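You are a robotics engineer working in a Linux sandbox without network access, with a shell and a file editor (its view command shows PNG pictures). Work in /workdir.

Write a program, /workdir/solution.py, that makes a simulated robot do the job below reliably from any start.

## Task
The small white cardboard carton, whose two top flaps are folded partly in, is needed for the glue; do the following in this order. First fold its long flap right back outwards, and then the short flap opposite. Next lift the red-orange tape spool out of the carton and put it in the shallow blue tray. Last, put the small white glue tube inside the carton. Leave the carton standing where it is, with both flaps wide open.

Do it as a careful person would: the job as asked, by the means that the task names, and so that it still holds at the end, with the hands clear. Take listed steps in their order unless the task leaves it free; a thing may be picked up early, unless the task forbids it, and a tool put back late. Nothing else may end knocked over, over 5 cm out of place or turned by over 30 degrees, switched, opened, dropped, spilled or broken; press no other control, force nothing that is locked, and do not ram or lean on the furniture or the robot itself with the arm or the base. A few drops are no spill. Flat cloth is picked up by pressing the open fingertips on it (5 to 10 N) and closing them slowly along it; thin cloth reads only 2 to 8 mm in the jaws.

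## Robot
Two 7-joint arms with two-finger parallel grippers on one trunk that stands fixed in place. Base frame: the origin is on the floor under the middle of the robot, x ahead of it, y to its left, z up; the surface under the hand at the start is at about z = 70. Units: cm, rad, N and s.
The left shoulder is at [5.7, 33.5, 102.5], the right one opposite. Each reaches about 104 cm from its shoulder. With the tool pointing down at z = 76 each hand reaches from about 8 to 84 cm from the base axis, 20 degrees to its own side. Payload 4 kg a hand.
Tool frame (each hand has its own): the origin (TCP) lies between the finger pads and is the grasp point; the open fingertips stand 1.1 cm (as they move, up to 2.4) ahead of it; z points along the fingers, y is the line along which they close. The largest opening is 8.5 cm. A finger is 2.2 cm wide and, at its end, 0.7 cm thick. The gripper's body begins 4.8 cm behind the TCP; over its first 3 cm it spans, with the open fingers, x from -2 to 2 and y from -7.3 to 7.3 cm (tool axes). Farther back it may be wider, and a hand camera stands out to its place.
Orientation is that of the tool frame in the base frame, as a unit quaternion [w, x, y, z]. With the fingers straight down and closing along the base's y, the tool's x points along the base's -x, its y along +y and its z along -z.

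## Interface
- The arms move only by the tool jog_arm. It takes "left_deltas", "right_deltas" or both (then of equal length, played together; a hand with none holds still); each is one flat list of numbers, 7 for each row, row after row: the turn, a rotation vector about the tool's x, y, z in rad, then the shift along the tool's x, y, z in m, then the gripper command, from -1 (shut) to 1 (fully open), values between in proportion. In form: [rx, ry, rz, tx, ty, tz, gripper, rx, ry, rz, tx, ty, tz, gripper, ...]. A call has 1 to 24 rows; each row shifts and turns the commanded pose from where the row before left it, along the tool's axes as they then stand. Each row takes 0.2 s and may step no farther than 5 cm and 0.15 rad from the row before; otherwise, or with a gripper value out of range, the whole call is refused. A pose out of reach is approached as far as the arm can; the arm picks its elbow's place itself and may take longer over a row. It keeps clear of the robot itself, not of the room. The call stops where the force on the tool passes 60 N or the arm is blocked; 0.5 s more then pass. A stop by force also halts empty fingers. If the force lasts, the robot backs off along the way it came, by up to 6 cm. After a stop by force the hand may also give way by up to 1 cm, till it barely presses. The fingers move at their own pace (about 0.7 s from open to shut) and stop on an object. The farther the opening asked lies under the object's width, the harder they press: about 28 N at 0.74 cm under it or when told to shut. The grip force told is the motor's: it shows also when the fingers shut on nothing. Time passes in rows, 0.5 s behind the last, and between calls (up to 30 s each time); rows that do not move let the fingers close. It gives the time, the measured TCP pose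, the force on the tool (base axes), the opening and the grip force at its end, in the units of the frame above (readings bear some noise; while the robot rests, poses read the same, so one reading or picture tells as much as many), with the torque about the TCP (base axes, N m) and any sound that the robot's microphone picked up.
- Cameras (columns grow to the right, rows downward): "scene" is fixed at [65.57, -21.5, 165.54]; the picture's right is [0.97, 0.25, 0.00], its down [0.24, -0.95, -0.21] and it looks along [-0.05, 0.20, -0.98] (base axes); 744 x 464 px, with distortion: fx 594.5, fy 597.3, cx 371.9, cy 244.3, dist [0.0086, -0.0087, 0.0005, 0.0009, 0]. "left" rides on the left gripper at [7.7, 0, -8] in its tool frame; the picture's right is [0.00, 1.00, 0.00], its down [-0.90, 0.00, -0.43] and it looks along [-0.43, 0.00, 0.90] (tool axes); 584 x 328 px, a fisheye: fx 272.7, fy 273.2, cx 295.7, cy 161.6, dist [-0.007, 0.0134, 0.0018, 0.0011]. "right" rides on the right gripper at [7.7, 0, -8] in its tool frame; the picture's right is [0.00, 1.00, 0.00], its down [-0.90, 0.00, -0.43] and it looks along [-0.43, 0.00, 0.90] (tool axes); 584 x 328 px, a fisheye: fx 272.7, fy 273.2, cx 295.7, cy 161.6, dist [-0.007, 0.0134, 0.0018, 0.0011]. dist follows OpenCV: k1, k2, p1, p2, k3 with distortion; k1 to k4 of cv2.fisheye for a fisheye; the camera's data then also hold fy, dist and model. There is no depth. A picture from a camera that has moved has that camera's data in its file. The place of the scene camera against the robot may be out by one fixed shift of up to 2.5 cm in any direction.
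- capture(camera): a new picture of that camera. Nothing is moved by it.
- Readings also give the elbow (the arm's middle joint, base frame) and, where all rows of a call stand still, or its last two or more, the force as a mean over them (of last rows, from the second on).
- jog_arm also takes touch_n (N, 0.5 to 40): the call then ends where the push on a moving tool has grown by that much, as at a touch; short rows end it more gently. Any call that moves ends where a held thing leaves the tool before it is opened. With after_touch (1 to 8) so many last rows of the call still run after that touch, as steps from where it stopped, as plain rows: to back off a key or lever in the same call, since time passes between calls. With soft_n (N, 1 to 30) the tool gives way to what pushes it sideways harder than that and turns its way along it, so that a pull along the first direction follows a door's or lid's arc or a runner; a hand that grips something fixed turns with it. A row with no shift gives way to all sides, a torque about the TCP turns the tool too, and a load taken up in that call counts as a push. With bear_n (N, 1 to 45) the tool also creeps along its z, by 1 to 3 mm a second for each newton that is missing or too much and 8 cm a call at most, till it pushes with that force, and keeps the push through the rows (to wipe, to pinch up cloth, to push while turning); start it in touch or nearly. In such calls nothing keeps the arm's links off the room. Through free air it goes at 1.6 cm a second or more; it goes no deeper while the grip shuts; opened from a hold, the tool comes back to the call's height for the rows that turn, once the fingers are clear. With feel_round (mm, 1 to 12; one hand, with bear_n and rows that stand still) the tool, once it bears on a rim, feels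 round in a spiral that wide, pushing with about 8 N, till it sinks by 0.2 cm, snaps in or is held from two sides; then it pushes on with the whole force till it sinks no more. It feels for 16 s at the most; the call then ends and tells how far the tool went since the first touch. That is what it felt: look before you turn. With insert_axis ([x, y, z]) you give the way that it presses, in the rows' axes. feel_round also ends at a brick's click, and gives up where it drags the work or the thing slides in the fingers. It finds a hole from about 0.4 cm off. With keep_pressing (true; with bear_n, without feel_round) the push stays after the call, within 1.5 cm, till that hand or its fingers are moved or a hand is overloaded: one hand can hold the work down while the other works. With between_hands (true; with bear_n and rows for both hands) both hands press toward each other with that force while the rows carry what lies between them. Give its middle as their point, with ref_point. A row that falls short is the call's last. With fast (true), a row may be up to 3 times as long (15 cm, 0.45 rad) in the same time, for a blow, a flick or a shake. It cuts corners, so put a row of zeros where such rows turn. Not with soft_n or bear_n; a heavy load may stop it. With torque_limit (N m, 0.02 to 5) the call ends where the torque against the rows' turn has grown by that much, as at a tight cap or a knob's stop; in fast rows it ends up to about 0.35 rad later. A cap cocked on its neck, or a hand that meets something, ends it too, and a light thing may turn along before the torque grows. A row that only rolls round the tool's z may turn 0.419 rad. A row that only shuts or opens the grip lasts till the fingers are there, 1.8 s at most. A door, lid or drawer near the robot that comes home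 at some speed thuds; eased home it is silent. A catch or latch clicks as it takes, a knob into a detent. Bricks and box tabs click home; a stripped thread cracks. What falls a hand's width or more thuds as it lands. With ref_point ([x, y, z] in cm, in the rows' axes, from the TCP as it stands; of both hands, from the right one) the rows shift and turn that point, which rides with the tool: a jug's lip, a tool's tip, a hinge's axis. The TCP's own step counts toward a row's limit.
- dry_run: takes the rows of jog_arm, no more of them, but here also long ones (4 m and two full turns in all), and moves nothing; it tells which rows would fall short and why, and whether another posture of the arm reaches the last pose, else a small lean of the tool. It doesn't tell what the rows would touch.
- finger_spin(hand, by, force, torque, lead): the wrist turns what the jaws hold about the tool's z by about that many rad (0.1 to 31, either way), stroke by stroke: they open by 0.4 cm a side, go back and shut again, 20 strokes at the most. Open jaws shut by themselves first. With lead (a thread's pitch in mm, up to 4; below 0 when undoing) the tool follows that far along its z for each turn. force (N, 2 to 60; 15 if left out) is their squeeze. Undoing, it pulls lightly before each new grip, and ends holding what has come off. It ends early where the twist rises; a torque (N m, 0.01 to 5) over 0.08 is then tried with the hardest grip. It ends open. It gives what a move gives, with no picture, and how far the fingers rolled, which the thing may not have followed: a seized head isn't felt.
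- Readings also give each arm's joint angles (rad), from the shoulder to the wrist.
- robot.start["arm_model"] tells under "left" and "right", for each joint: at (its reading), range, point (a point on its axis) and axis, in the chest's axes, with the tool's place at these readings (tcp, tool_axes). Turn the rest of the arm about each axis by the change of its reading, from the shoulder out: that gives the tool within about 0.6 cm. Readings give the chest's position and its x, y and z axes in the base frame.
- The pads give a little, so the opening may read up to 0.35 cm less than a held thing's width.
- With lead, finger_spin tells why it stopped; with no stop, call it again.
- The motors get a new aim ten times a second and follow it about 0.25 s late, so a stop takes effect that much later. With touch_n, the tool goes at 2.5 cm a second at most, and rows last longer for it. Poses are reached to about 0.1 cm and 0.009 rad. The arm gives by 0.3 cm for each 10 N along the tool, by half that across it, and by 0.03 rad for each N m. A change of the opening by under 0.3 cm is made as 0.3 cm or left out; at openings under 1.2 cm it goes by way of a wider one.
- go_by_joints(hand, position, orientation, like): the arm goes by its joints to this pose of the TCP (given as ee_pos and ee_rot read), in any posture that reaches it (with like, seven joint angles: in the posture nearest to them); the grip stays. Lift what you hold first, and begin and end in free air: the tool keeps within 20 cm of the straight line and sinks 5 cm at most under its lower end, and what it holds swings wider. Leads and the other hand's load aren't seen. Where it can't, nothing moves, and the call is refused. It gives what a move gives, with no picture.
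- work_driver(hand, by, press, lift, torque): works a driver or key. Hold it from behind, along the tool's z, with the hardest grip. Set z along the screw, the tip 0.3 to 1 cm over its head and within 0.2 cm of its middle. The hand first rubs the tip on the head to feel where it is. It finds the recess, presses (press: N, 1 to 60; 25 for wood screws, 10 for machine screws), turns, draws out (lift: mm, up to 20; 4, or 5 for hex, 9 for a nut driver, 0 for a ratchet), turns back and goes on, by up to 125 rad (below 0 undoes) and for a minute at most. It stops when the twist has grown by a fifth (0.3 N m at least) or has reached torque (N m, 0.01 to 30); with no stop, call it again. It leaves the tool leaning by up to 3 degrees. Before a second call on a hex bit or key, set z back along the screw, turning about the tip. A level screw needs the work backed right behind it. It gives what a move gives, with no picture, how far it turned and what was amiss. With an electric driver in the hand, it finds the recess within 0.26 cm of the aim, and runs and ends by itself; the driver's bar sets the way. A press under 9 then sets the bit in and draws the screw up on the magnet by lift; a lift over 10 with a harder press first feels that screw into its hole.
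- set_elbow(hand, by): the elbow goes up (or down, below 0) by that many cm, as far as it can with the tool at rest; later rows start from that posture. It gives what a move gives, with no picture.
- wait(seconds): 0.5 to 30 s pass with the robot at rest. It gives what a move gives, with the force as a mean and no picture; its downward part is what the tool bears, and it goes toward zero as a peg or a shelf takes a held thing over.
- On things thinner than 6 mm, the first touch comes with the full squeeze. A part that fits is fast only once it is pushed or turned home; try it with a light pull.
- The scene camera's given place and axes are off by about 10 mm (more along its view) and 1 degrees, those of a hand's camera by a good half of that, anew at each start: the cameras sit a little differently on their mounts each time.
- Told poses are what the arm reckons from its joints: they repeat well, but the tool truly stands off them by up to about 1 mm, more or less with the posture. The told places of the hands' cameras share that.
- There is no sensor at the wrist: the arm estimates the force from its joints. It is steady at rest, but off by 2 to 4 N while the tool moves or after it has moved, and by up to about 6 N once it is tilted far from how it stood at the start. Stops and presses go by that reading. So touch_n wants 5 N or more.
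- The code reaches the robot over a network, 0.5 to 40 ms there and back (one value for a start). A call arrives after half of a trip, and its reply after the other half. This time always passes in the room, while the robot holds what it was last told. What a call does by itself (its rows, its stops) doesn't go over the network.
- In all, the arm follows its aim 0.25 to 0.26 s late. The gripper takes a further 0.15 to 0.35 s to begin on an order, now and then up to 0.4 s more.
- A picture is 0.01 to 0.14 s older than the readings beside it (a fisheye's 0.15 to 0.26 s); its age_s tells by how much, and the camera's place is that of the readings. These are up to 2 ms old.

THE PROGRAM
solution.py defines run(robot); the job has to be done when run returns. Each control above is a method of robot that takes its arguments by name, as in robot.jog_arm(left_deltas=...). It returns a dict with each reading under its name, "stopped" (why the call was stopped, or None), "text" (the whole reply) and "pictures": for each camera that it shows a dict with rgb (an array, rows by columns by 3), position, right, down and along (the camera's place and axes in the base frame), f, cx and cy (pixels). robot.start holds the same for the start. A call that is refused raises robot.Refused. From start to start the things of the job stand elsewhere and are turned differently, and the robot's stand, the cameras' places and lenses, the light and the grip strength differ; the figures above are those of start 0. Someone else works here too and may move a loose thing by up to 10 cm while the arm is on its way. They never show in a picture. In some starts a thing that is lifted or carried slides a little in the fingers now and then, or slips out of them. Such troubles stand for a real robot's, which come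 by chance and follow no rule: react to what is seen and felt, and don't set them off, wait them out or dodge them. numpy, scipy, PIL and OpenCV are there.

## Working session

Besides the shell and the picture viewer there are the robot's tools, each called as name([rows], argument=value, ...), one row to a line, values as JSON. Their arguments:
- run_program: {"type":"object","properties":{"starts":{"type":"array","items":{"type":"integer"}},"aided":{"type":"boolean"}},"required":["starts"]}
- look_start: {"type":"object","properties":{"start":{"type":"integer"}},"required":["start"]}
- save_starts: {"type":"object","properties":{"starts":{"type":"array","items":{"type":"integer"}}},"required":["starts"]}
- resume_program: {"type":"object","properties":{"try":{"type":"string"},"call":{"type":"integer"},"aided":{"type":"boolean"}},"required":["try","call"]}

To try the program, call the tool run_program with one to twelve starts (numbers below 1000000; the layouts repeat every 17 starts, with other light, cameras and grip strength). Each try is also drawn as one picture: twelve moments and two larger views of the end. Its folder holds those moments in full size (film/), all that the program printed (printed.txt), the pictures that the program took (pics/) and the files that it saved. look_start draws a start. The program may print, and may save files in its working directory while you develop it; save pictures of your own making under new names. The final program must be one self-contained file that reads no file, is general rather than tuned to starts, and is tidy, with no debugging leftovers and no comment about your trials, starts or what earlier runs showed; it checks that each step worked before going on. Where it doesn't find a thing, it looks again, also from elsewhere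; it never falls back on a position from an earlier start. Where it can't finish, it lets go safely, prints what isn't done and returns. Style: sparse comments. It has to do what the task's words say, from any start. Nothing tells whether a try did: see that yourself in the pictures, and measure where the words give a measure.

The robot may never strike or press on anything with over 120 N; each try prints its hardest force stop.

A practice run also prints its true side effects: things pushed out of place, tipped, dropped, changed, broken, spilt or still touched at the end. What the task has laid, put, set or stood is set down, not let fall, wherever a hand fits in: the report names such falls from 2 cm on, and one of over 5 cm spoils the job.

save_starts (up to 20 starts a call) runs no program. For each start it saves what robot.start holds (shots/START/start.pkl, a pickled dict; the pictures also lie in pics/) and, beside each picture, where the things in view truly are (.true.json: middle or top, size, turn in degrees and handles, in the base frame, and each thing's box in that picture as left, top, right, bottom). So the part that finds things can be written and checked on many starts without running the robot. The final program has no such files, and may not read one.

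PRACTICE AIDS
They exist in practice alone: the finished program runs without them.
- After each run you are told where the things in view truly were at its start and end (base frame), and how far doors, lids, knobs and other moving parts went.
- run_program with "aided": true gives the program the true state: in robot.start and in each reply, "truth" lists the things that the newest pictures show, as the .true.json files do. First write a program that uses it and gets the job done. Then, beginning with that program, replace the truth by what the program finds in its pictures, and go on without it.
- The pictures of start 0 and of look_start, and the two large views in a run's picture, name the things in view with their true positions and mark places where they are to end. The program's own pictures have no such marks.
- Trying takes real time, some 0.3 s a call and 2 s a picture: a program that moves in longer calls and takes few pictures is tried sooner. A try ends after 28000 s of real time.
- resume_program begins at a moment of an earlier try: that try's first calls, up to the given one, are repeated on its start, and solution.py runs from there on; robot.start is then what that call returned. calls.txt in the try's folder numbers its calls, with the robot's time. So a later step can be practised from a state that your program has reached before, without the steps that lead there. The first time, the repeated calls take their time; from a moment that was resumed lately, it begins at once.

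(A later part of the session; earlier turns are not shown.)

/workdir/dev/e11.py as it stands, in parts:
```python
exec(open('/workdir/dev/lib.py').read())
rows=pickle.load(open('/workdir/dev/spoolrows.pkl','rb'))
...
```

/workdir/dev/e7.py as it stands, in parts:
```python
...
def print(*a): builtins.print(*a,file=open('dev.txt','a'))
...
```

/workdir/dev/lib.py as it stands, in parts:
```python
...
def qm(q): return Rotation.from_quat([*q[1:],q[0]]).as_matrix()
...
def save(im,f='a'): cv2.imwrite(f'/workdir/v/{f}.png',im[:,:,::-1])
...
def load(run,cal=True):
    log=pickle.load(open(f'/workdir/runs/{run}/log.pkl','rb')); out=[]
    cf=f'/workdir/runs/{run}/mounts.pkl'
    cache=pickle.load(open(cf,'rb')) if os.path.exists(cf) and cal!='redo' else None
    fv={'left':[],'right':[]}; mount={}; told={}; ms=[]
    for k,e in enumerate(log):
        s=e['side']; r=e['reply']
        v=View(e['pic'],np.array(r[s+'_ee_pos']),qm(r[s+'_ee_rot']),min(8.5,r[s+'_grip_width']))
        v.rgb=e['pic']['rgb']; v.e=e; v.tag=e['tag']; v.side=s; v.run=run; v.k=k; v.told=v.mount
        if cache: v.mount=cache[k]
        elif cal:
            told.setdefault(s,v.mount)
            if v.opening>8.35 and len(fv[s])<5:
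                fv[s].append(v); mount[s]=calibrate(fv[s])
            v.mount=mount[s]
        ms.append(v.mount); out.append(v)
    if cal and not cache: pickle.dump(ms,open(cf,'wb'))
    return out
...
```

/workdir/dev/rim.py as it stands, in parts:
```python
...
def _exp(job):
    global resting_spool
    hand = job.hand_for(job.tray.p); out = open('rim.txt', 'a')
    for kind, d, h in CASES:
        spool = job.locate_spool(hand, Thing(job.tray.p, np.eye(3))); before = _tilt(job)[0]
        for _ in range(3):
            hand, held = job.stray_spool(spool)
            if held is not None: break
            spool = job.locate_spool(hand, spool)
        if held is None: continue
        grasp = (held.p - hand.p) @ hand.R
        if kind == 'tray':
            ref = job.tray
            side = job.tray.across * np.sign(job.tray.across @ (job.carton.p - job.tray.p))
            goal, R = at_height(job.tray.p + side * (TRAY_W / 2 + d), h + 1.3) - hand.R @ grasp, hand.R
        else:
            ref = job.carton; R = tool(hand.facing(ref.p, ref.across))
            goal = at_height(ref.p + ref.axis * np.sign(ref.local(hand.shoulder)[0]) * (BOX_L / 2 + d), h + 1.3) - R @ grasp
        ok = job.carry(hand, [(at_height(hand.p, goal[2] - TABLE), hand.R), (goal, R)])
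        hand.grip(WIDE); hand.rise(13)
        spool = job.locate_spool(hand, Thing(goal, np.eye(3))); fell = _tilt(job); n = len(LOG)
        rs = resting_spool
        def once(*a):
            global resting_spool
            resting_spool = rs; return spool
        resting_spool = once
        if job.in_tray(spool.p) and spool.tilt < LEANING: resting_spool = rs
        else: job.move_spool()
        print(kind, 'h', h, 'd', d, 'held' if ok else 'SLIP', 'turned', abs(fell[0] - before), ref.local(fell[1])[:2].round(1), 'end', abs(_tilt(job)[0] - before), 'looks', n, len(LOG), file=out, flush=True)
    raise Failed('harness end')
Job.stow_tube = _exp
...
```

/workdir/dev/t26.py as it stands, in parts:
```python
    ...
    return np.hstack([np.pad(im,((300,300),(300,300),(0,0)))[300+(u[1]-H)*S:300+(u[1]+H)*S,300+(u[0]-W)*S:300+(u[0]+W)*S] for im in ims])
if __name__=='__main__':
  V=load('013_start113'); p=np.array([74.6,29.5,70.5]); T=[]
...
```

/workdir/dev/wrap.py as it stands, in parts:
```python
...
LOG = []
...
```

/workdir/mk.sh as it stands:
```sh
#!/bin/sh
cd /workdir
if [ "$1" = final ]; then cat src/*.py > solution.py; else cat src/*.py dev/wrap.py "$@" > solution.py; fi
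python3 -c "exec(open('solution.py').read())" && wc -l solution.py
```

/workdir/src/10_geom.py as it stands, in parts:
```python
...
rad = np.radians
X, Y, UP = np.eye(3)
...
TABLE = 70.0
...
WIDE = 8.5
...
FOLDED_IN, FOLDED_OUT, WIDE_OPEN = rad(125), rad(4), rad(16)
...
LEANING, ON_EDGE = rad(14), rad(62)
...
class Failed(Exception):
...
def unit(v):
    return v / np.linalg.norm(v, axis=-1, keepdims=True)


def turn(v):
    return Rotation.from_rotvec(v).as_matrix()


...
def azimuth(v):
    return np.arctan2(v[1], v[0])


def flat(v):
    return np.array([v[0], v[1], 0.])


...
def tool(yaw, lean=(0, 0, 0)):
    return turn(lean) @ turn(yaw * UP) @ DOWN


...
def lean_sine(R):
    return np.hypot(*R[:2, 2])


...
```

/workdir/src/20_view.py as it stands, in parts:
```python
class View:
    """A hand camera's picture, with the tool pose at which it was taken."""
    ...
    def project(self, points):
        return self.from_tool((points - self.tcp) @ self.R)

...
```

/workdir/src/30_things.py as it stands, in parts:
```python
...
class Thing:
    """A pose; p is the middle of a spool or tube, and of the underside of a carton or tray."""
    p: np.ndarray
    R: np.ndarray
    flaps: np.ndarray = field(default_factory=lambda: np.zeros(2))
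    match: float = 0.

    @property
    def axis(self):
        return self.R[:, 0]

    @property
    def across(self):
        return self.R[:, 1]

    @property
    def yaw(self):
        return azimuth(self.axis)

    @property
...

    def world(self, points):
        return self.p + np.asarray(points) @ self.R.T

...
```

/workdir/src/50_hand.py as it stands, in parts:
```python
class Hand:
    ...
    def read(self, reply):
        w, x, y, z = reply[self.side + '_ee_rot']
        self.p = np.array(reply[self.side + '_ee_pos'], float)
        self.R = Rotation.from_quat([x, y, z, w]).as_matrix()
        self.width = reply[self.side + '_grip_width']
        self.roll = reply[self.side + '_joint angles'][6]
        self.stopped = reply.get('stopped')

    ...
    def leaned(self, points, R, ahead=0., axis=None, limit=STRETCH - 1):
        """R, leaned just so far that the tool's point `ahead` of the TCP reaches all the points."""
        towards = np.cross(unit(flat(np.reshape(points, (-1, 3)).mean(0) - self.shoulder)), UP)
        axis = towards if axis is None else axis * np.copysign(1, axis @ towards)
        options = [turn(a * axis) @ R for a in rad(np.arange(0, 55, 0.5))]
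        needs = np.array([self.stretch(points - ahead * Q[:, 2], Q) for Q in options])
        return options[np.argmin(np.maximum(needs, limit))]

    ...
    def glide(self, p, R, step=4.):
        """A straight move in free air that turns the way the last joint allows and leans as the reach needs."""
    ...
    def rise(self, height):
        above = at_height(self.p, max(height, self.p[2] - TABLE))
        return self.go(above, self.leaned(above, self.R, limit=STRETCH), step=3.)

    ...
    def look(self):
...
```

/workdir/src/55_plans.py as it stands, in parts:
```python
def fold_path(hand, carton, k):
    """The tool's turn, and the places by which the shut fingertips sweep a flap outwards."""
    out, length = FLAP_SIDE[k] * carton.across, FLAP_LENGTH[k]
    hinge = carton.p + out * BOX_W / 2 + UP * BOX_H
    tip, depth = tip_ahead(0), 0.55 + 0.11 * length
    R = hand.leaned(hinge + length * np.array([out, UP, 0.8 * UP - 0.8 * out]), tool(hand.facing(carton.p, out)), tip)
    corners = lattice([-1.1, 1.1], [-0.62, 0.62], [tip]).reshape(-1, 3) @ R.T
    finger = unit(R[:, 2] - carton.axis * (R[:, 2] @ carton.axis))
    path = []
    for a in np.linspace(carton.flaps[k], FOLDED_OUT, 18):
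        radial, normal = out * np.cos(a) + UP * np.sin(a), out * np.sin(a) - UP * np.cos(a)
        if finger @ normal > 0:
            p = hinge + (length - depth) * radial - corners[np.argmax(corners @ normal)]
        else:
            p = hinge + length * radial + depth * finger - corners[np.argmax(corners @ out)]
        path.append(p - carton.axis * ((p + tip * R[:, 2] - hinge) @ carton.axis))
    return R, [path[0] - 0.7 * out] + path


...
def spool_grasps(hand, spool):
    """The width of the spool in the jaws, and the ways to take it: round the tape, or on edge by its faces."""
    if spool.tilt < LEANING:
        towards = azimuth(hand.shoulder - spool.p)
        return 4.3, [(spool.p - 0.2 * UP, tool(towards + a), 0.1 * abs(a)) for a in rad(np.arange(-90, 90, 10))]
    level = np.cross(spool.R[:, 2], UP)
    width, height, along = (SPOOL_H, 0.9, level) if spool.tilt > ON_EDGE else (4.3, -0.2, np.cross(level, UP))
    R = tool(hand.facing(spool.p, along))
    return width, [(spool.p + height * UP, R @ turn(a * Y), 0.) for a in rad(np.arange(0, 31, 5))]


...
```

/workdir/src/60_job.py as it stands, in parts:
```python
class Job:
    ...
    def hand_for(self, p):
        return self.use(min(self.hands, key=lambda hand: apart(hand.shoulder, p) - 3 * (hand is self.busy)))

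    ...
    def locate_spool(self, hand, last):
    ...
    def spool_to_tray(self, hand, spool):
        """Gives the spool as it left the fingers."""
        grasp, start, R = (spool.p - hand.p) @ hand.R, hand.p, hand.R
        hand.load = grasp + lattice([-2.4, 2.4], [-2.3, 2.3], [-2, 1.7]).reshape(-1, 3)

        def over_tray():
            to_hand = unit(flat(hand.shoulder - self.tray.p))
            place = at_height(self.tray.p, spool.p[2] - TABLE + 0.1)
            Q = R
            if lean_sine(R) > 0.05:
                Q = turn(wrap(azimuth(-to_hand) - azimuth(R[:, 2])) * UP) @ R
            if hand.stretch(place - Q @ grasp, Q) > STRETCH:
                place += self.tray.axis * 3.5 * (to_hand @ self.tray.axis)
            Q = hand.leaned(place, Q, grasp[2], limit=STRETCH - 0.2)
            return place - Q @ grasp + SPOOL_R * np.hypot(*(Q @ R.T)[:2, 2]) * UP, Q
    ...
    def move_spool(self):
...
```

View /workdir/v/a.png

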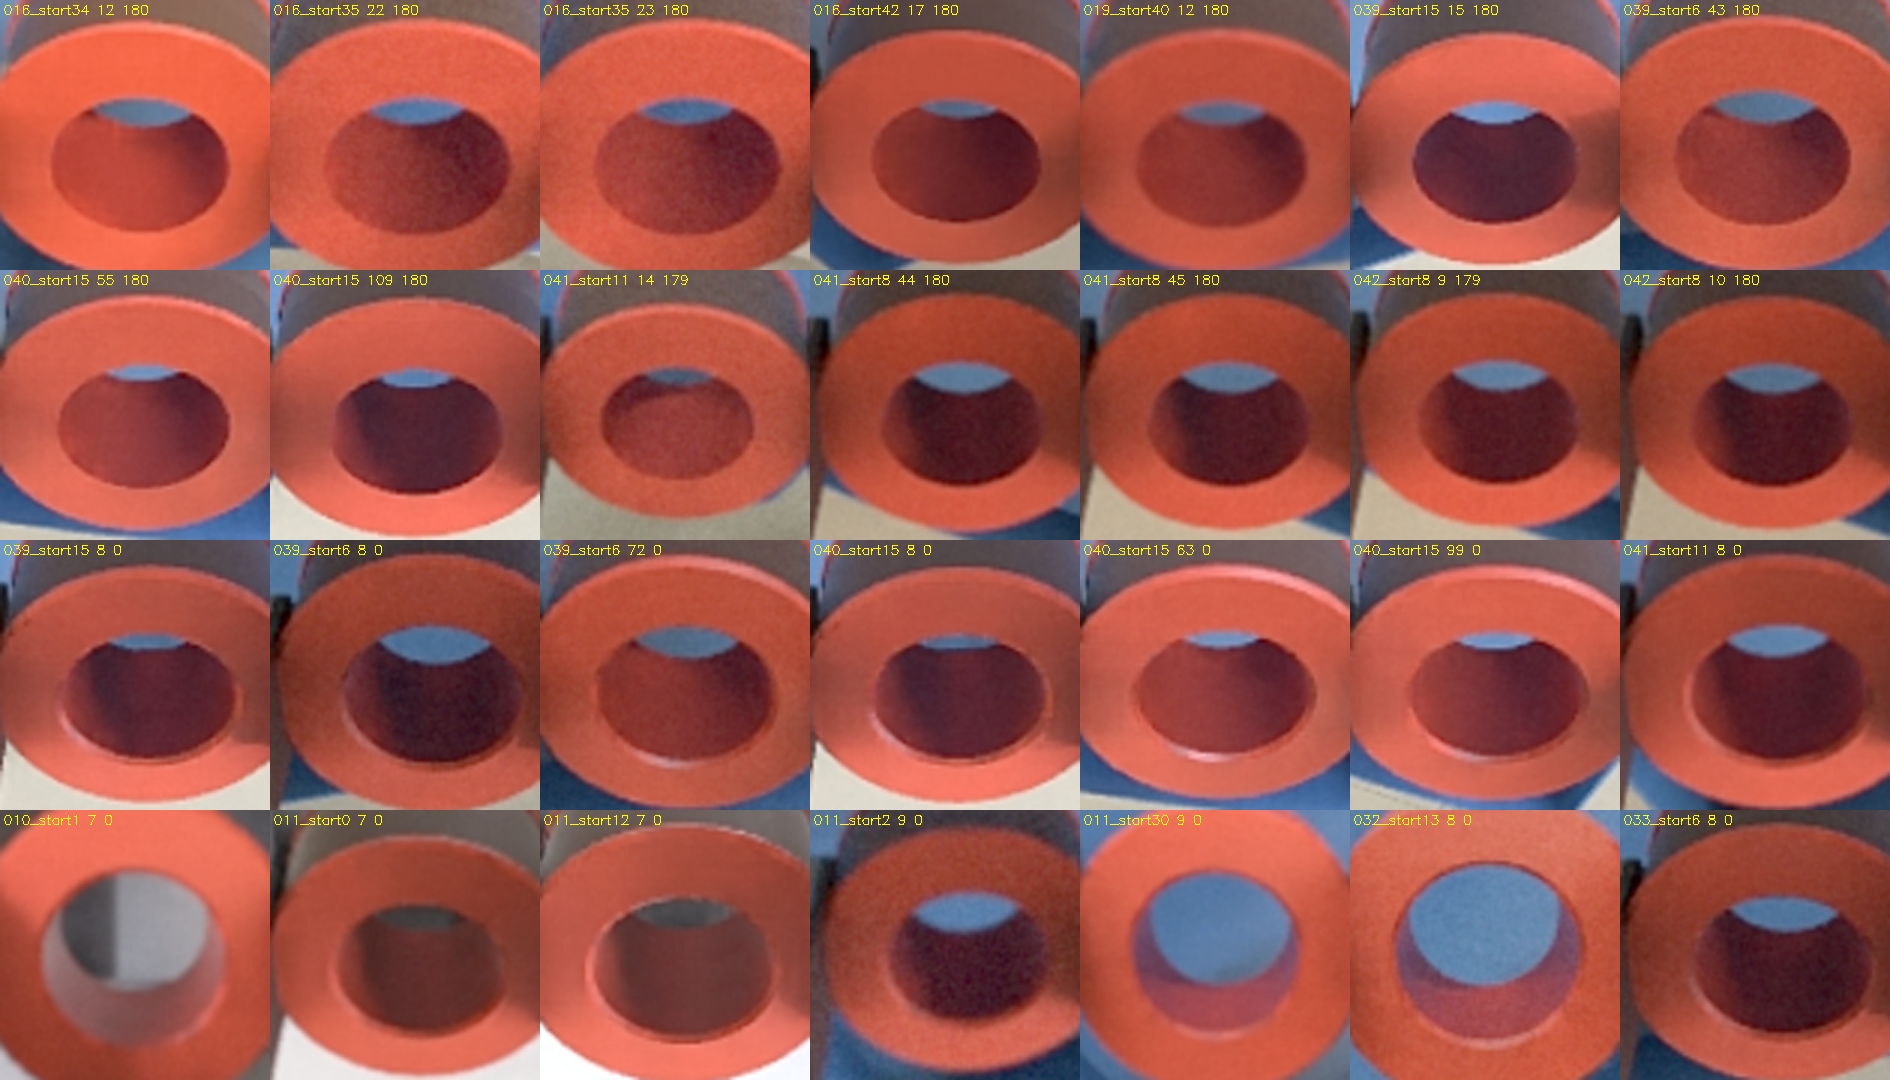

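```bash
cd /workdir; cp -r src dev/src_bak7; python3 - <<'E'
import pickle,glob
st=pickle.load(open(sorted(glob.glob('shots/*/start.pkl'))[0],'rb'))
m=st['arm_model']['right']
print([j['range'] for j in (m['joints'] if 'joints' in m else m) if isinstance(j,dict)] or m)
E
python3 - <<'E'
import re
def sub(f,a,b):
    s=open(f).read(); assert s.count(a)==1,(f,a,s.count(a)); open(f,'w').write(s.replace(a,b))
P='/workdir/src/55_plans.py'; J='/workdir/src/60_job.py'
sub(P,"np.linspace(carton.flaps[k], FOLDED_OUT, 18)","np.linspace(max(carton.flaps[k], FOLDED_IN), FOLDED_OUT, 18)")
sub(P,'''    if spool.tilt < LEANING:
        towards = azimuth(hand.shoulder - spool.p)
        return 4.3,''','''    towards = azimuth(hand.shoulder - spool.p)
    if spool.upside_down:
        yaws = towards + rad([100, 115, 130, 145, -100, -115, -130, -145])
        return 4.3, [(spool.p - 0.5 * UP, tool(yaw) @ turn(rad(-20) * Y), 0.) for yaw in yaws]
    if spool.tilt < LEANING:
        return 4.3,''')
sub('/workdir/src/30_things.py','''    def world(self, points):''','''    @property
    def upside_down(self):
        return self.R[2, 2] < -np.cos(LEANING)

    def world(self, points):''')
sub(J,'''            Q = R
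            if lean_sine(R) > 0.05:''','''            Q = R
            if spool.upside_down:
                Q, place = tool(azimuth(to_hand)) @ turn(rad(55) * Y), place - UP
            elif lean_sine(R) > 0.05:''')
sub(J,'''        """Gives the spool as it left the fingers."""''','''        """Gives the spool as it left the fingers; one that is upside down is stood on its edge."""''')
E
grep -n "class Thing" src/*.py; cat > dev/face.py <<'E'


def _tilt():
    t = LOG[-1]['truth']; t = t.get('things', t) if isinstance(t, dict) else t
    s = [x for x in t or [] if 'spool' in x['name']]
    return s[0]['tilt'] if s else np.nan
def _looks(job, hand, spool, data):
    towards = azimuth(hand.shoulder - spool.p)
    for a, pitch, view_angle in POSES:
        R = tool(towards + rad(a)) @ turn(rad(pitch) * Y)
        R = hand.leaned(spool.p + 2.5 * UP - 5 * flat(R[:, 0]), R, 1.1)
        eye = R @ (7.7, 0, -8); z = TABLE + 3.6 + 1.1 * lean_sine(R) + 5 * abs(R[2, 1]) - 1.1 * R[2, 2]
        up = z + eye[2] - (spool.p[2] + 1.3)
        p = flat(spool.p + unit(flat(R[:, 0])) * up * np.tan(rad(view_angle)) - eye) + z * UP
        hand.opening = WIDE
        hand.glide(p + 2 * UP, R); hand.glide(p, R)
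        v = hand.look()
        data.append(dict(k=len(LOG) - 1, pose=(a, pitch, view_angle), mount=v.mount, spool=spool.p, tilt=_tilt()))
    hand.rise(12)
def _exp(job):
    global resting_spool
    hand = job.hand_for(job.tray.p); out = open('face.txt', 'a'); data = []
    for n in range(2):
        spool = job.locate_spool(hand, Thing(job.tray.p, np.eye(3))); before = _tilt(); n0 = len(LOG)
        _looks(job, hand, spool, data); pickle.dump(data, open('face.pkl', 'wb')); n1 = len(LOG)
        if n == 1 and not BACK: break
        rs = resting_spool
        def once(*a):
            global resting_spool
            resting_spool = rs; return replace(spool, R=spool.R @ turn(np.pi * X))
        resting_spool = once
        job.move_spool()
        print('before', before, 'after', _tilt(), 'looks', n0, n1, len(LOG), file=out, flush=True)
    raise Failed('harness end')
Job.stow_tube = _exp
BACK = True
POSES = [(0, 0, 35), (60, 0, 35), (120, -22, 35), (120, -22, 15), (-60, 0, 35), (-120, -22, 35), (-120, -22, 50)]
E
./mk.sh dev/face.py
```

```text
{'at': [-0.17122, 0.55851, -0.78924, 1.46276, 0.40247, 1.28491, 2.48657], 'range': [[-3.05433, 3.05433], [-2.19911, 2.19911], [-3.05433, 3.05433], [0.03491, 2.53073], [-3.05433, 3.05433], [-2.04204, 2.04204], [-3.05433, 3.05433]], 'point': [[6.0, -33.0, -12.84], [5.91, -33.53, 0.0], [16.79, -36.06, 17.84], [27.47, -37.45, 35.92], [43.04, -24.76, 30.33], [51.1, -18.55, 27.37], [51.12, -18.51, 10.62]], 'axis': [[0.0, 0.0, 1.0], [0.1704, 0.9854, 0.0], [-0.5222, 0.0903, -0.8481], [-0.4731, 0.7967, 0.3761], [-0.7617, -0.5844, 0.2797], [-0.6087, 0.7934, 0.0002], [-0.0019, -0.0016, 1.0]], 'slides': [False, False, False, False, False, False, False], 'tcp': [51.15, -18.49, -3.58], 'tool_axes': [[-1.0, 0.0006, -0.0019], [0.0006, 1.0, 0.0016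], [0.0019, 0.0016, -1.0]]}
src/30_things.py:4:class Thing:
1362 solution.py
```

run_program(starts=[1,2,11], aided=true)

```text
start 1: the program ran to its end; ended at 293 s after 197 calls; force stops 0; side effects: none; picture: runs/052_start1/film.png
truly, at the start (base frame, cm): white box lid middle [78.0, 5.7, 76.8], turned to 125.0 degrees (shut 175.0, open 0.0); white box flap middle [78.0, 3.6, 75.9], turned to -125.0 degrees (shut -170.0, open 0.0); orange tape spool middle [78.0, 5.0, 71.4], turned -90.0 degrees; board tray top [62.6, -37.2, 70.2], turned -67.0 degrees; white glue tube middle [68.4, 20.6, 70.5], turned 166.0 degrees; white card box middle [78.0, 5.0, 72.1], turned 0.0 degrees; blue board tray middle [62.6, -37.2, 71.2], turned -67.0 degrees; empty red can middle [86.6, 50.4, 76.8], turned -132.0 degrees
truly, at the end (base frame, cm): white box lid middle [78.1, 10.7, 74.2], turned to 1.8 degrees (shut 175.0, open 0.0); white box flap middle [78.1, 0.5, 74.2], turned to -0.7 degrees (shut -170.0, open 0.0); orange tape spool middle [59.8, -37.5, 71.5], turned 160.0 degrees; board tray top [62.6, -37.2, 70.2], turned -67.0 degrees; white glue tube middle [68.4, 20.6, 70.5], turned 166.0 degrees; white card box middle [78.1, 5.0, 72.1], turned 0.0 degrees; blue board tray middle [62.6, -37.2, 71.2], turned -67.0 degrees; grey scrap tray middle [61.3, -60.2, 71.2], turned -90.0 degrees; steel alcohol dish middle [73.2, -55.2, 71.6], turned -90.0 degrees
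truly, parts that move: white box lid turns from 175 (shut) to 0 (open) degrees: 125 at the start, 1.8 to 125 on the way, 1.8 at the end; white box flap turns from -170 (shut) to 0 (open) degrees: -125 at the start, -125 to -0.7 on the way, -0.7 at the end; foil tape tail turns from 0 (shut) to 100 (open) degrees: -0.2 at the start, -0.2 to -0.2 on the way, -0.2 at the end; foil tape tail turns from 0 (shut) to 100 (open) degrees: 0.2 at the start, 0.2 to 0.2 on the way, 0.2 at the end; curved tweezers arm turns from 0 (shut) to 4 (open) degrees: -0 at the start, -0 to -0 on the way, -0 at the end; foil tape tail turns from 0 (shut) to 100 (open) degrees: -0.2 at the start, -0.2 to -0.2 on the way, -0.2 at the end; donor phone screen slides from 0 (shut) to 1 (open) mm: 0.1 at the start, 0.1 to 0.1 on the way, 0.1 at the end
Stopped: harness end. Not done: putting the glue tube in the carton; checking that both flaps are still wide open.

start 2: the program ran to its end; ended at 208 s after 155 calls; force stops 0; side effects: none; picture: runs/052_start2/film.png
truly, at the start (base frame, cm): white box lid middle [73.0, -4.3, 76.8], turned to 125.0 degrees (shut 175.0, open 0.0); white box flap middle [73.0, -6.4, 75.9], turned to -125.0 degrees (shut -170.0, open 0.0); orange tape spool middle [73.0, -5.0, 71.4], turned -90.0 degrees; board tray top [73.2, -33.8, 70.2], turned 113.0 degrees; white glue tube middle [57.3, 21.2, 70.5], turned -19.0 degrees; white card box middle [73.0, -5.0, 72.1], turned 0.0 degrees; blue board tray middle [73.2, -33.8, 71.2], turned 113.0 degrees; empty red can middle [81.6, 40.4, 76.8], turned -132.0 degrees
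truly, at the end (base frame, cm): white box lid middle [73.0, 0.6, 74.3], turned to 3.7 degrees (shut 175.0, open 0.0); white box flap middle [73.0, -9.5, 74.2], turned to -0.8 degrees (shut -170.0, open 0.0); orange tape spool middle [72.8, -34.0, 71.5], turned -85.0 degrees; board tray top [73.2, -33.8, 70.2], turned 113.0 degrees; white glue tube middle [57.3, 21.2, 70.5], turned -19.0 degrees; white card box middle [73.0, -5.0, 72.1], turned 0.0 degrees; grey scrap tray middle [56.3, -70.2, 71.2], turned -90.0 degrees; blue board tray middle [73.2, -33.8, 71.2], turned 113.0 degrees; steel alcohol dish middle [68.2, -65.2, 71.6], turned -90.0 degrees
truly, parts that move: white box lid turns from 175 (shut) to 0 (open) degrees: 125 at the start, 3.7 to 125 on the way, 3.7 at the end; white box flap turns from -170 (shut) to 0 (open) degrees: -125 at the start, -125 to -0.8 on the way, -0.8 at the end; pliers handle turns from 0 (shut) to 38 (open) degrees: 0 at the start, 0 to 0 on the way, 0 at the end; foil tape tail turns from 0 (shut) to 100 (open) degrees: -0.2 at the start, -0.2 to -0.2 on the way, -0.2 at the end; foil tape tail turns from 0 (shut) to 100 (open) degrees: -0.2 at the start, -0.2 to -0.2 on the way, -0.2 at the end; foil tape tail turns from 0 (shut) to 100 (open) degrees: 0.2 at the start, 0.2 to 0.2 on the way, 0.2 at the end; curved tweezers arm turns from 0 (shut) to 4 (open) degrees: -0 at the start, -0 to -0 on the way, -0 at the end
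Stopped: harness end. Not done: putting the glue tube in the carton; checking that both flaps are still wide open.

start 11: the program ran to its end; ended at 269 s after 191 calls; force stops 0; side effects: none; picture: runs/052_start11/film.png
truly, at the start (base frame, cm): white box lid middle [68.0, 0.7, 76.8], turned to 125.0 degrees (shut 175.0, open 0.0); white box flap middle [68.0, -1.4, 75.9], turned to -125.0 degrees (shut -170.0, open 0.0); orange tape spool middle [68.0, 0.0, 71.4], turned -90.0 degrees; board tray top [61.9, -19.1, 70.2], turned -63.0 degrees; white glue tube middle [67.2, 23.7, 70.5], turned -59.0 degrees; white card box middle [68.0, 0.0, 72.1], turned 0.0 degrees; blue board tray middle [61.9, -19.1, 71.2], turned -63.0 degrees; empty red can middle [76.6, 45.4, 76.8], turned -132.0 degrees
truly, at the end (base frame, cm): white box lid middle [68.0, 5.6, 74.3], turned to 2.4 degrees (shut 175.0, open 0.0); white box flap middle [68.1, -4.6, 74.2], turned to -2.8 degrees (shut -170.0, open 0.0); orange tape spool middle [58.9, -19.9, 71.5], turned -77.0 degrees; board tray top [61.9, -19.1, 70.2], turned -63.0 degrees; white glue tube middle [67.2, 23.7, 70.5], turned -59.0 degrees; white card box middle [68.1, 0.0, 72.1], turned 0.0 degrees; grey scrap tray middle [51.3, -65.2, 71.2], turned -90.0 degrees; steel alcohol dish middle [63.2, -60.2, 71.6], turned -90.0 degrees; blue board tray middle [61.9, -19.1, 71.2], turned -63.0 degrees; empty red can middle [76.6, 45.4, 76.8], turned -132.0 degrees; sponge middle [63.0, -70.8, 71.6]
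truly, parts that move: white box lid turns from 175 (shut) to 0 (open) degrees: 125 at the start, 2.4 to 125 on the way, 2.4 at the end; white box flap turns from -170 (shut) to 0 (open) degrees: -125 at the start, -125 to -2.8 on the way, -2.8 at the end; pliers handle turns from 0 (shut) to 38 (open) degrees: 0 at the start, 0 to 0 on the way, 0 at the end
Stopped: harness end. Not done: putting the glue tube in the carton; checking that both flaps are still wide open.
```

```bash
cd /workdir; for s in 1 2 11; do cat runs/052_start$s/face.txt; done; grep -v "find_tray\|find_carton" runs/052_start2/dev.txt | tail -22 | cut -c1-170; cat > dev/e12.py <<'E'
exec(open('/workdir/dev/lib.py').read())
import sys
def faces(run):
    log=pickle.load(open(f'/workdir/runs/{run}/log.pkl','rb')); out=[]
    for d in pickle.load(open(f'/workdir/runs/{run}/face.pkl','rb')):
        e=log[d['k']]; s=e['side']; r=e['reply']
        v=View(e['pic'],np.array(r[s+'_ee_pos']),qm(r[s+'_ee_rot']),8.5); v.mount=d['mount']; v.rgb=e['pic']['rgb']; v.d=d; v.run=run
        out.append(v)
    return out
if __name__=='__main__' and len(sys.argv)>1:
    tiles=[]
    for run in sys.argv[1:]:
        for v in faces(run):
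            x,y=v.project(v.d['spool']+1.3*UP).astype(int).clip(0,580); y=min(y,327)
            t=np.pad(v.rgb,((80,80),(80,80),(0,0)))[y+80-60:y+80+60,x+80-65:x+80+65]
            t=cv2.resize((255*(t/255)**.8).astype(np.uint8),None,fx=2,fy=2,interpolation=cv2.INTER_CUBIC)
            cv2.putText(t,f"{v.d['pose']} {v.d['tilt']}",(3,14),0,.45,(255,255,0),1); tiles.append(t)
    save(np.vstack([np.hstack(tiles[i:i+7]) for i in range(0,len(tiles),7)]))
E
python3 dev/e12.py 052_start1 052_start11
```

```text
before 0 after 180 looks 11 18 23
before 180 after 0 looks 24 31 36
before 0 after 0 looks 11 18 20
before 0 after 0 looks 21 28 30
before 0 after 180 looks 11 18 23
before 180 after 0 looks 24 31 36
   STOP call 99 move_spool/spool_to_tray/carry stopped in row 3 (right hand): the held thing left the tool; the commanded pose is now the [41.99 41.99 97.92] [ 72.82 -33.
     grip 3.6999999999999997 -> 3.67 [ 72.83 -33.27  78.74] lean 20
LOOK 19 call 104 142.0 right locate_spool/search/look_closely [ 72.92 -34.01  85.99]
     find_spool [ 73.18 -33.85  71.39] yaw 90 tilt 0 m 1.00
LOOK 20 call 107 144.3 right locate_spool/search/look_closely [ 72.98 -33.93  86.  ]
     find_spool [ 73.16 -33.86  71.4 ] yaw 90 tilt 0 m 1.00
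LOOK 21 call 111 150.2 right  [ 72.48 -33.83  74.79]
LOOK 22 call 115 154.4 right  [ 72.76 -34.36  74.73]
LOOK 23 call 119 159.1 right  [ 75.78 -38.52  75.04]
LOOK 24 call 123 161.8 right  [ 77.26 -41.08  75.04]
LOOK 25 call 128 170.3 right  [ 72.76 -33.32  74.71]
LOOK 26 call 132 175.2 right  [ 75.9  -29.29  75.07]
LOOK 27 call 136 177.9 right  [ 74.19 -32.19  75.04]
LOOK 28 call 143 190.2 right move_spool/stray_spool [ 72.64 -30.72  79.87]
     find_spool [ 73.18 -33.88  71.4 ] yaw 90 tilt 0 m 1.00
     grip 5.3 -> 5.3 [ 72.64 -30.72  79.87] lean 20
     grip 3.6999999999999997 -> 4.37 [ 73.08 -33.11  73.34] lean 20
   STOP call 148 move_spool/spool_to_tray/carry stopped in row 3 (right hand): the held thing left the tool; the commanded pose is now the [41.99 41.99 97.92] [ 73.08 -33
     grip 3.6999999999999997 -> 3.71 [ 73.09 -33.13  78.82] lean 20
LOOK 29 call 153 204.0 right locate_spool/search/look_closely [ 73.21 -33.92  86.01]
     find_spool [ 72.73 -33.94  71.4 ] yaw 90 tilt 0 m 1.00
END 207.8 calls 155 looks 30
```

View /workdir/v/a.png

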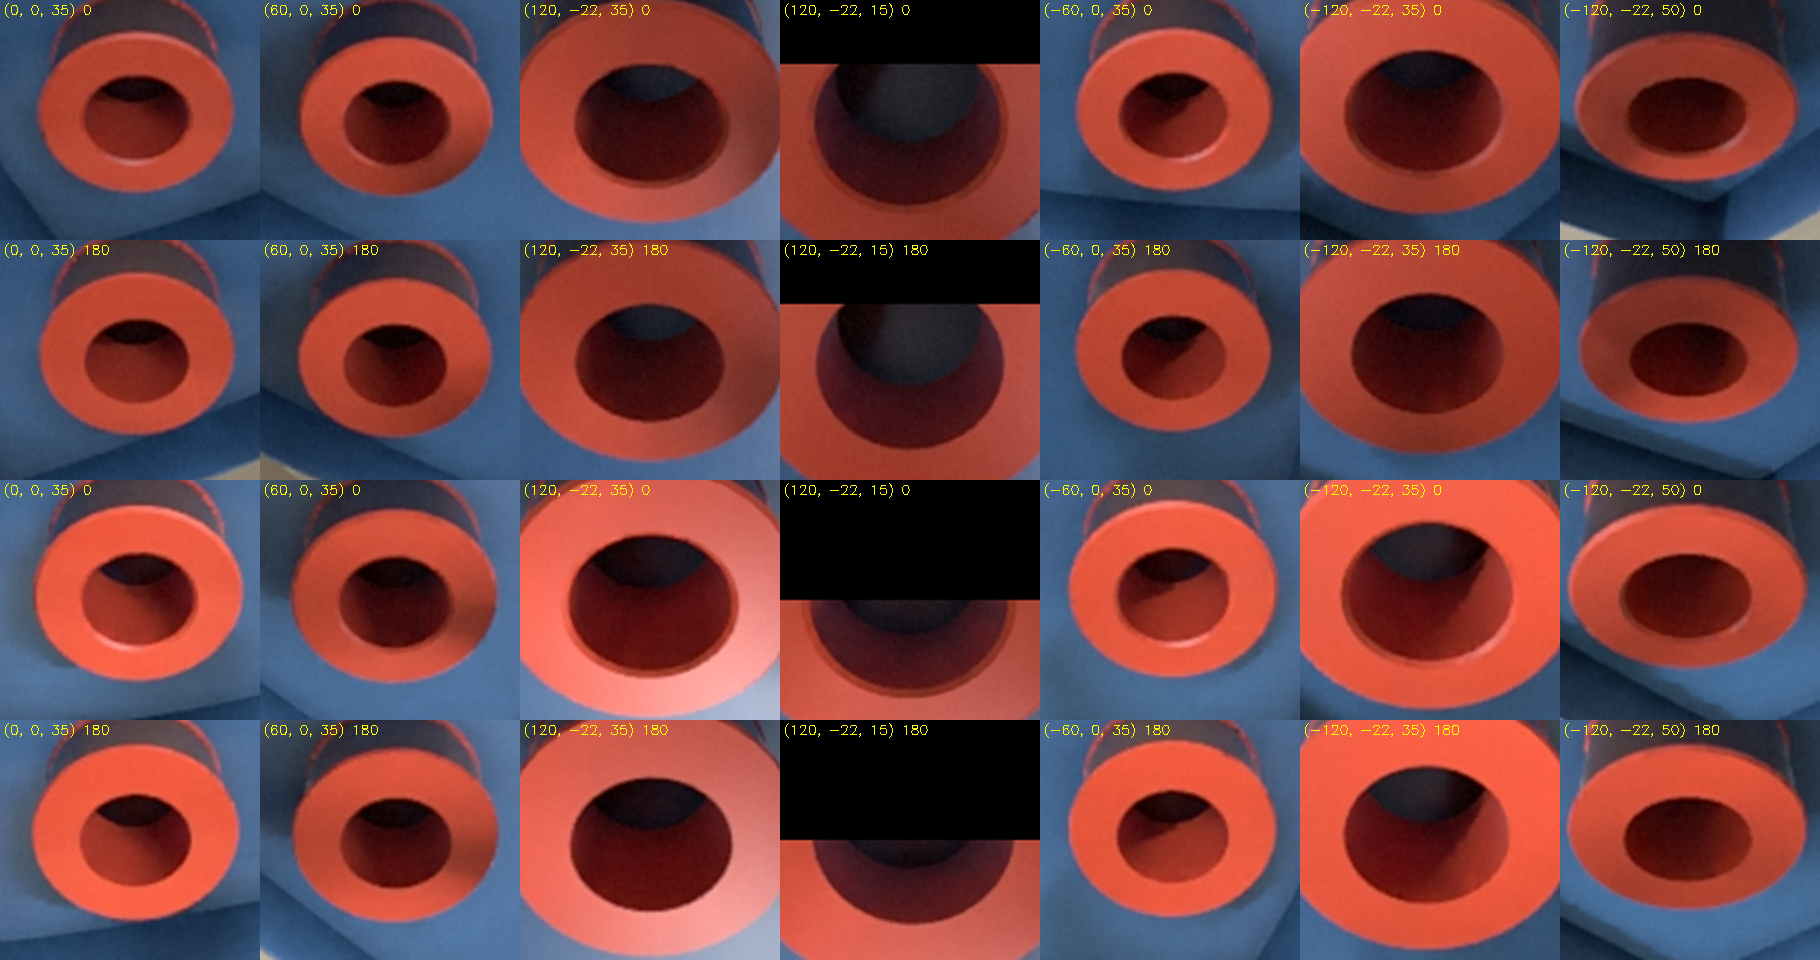

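```bash
cd /workdir; python3 - <<'E'
s=open('dev/face.py').read()
a=s.index("        if n == 1 and not BACK"); b=s.index("    raise Failed('harness end')")
s=s[:a]+'''        for attempt in range(5):
            rs = resting_spool
            def once(*a):
                global resting_spool
                resting_spool = rs; return replace(spool, R=spool.R @ turn(np.pi * X))
            resting_spool = once
            job.move_spool()
            print('before', before, 'after', _tilt(), 'looks', n0, n1, len(LOG), file=out, flush=True)
            if abs(_tilt() - before) > 90: break
            spool = job.locate_spool(hand, Thing(job.tray.p, np.eye(3)))
'''+s[b:]
s=s[:s.index("POSES = ")]+"POSES = [(120, -22, 38), (60, 0, 35), (0, 0, 35), (-60, 0, 35), (-120, -22, 38)]\n"
open('dev/face.py','w').write(s)
E
./mk.sh dev/face.py
```

```text
1364 solution.py
```

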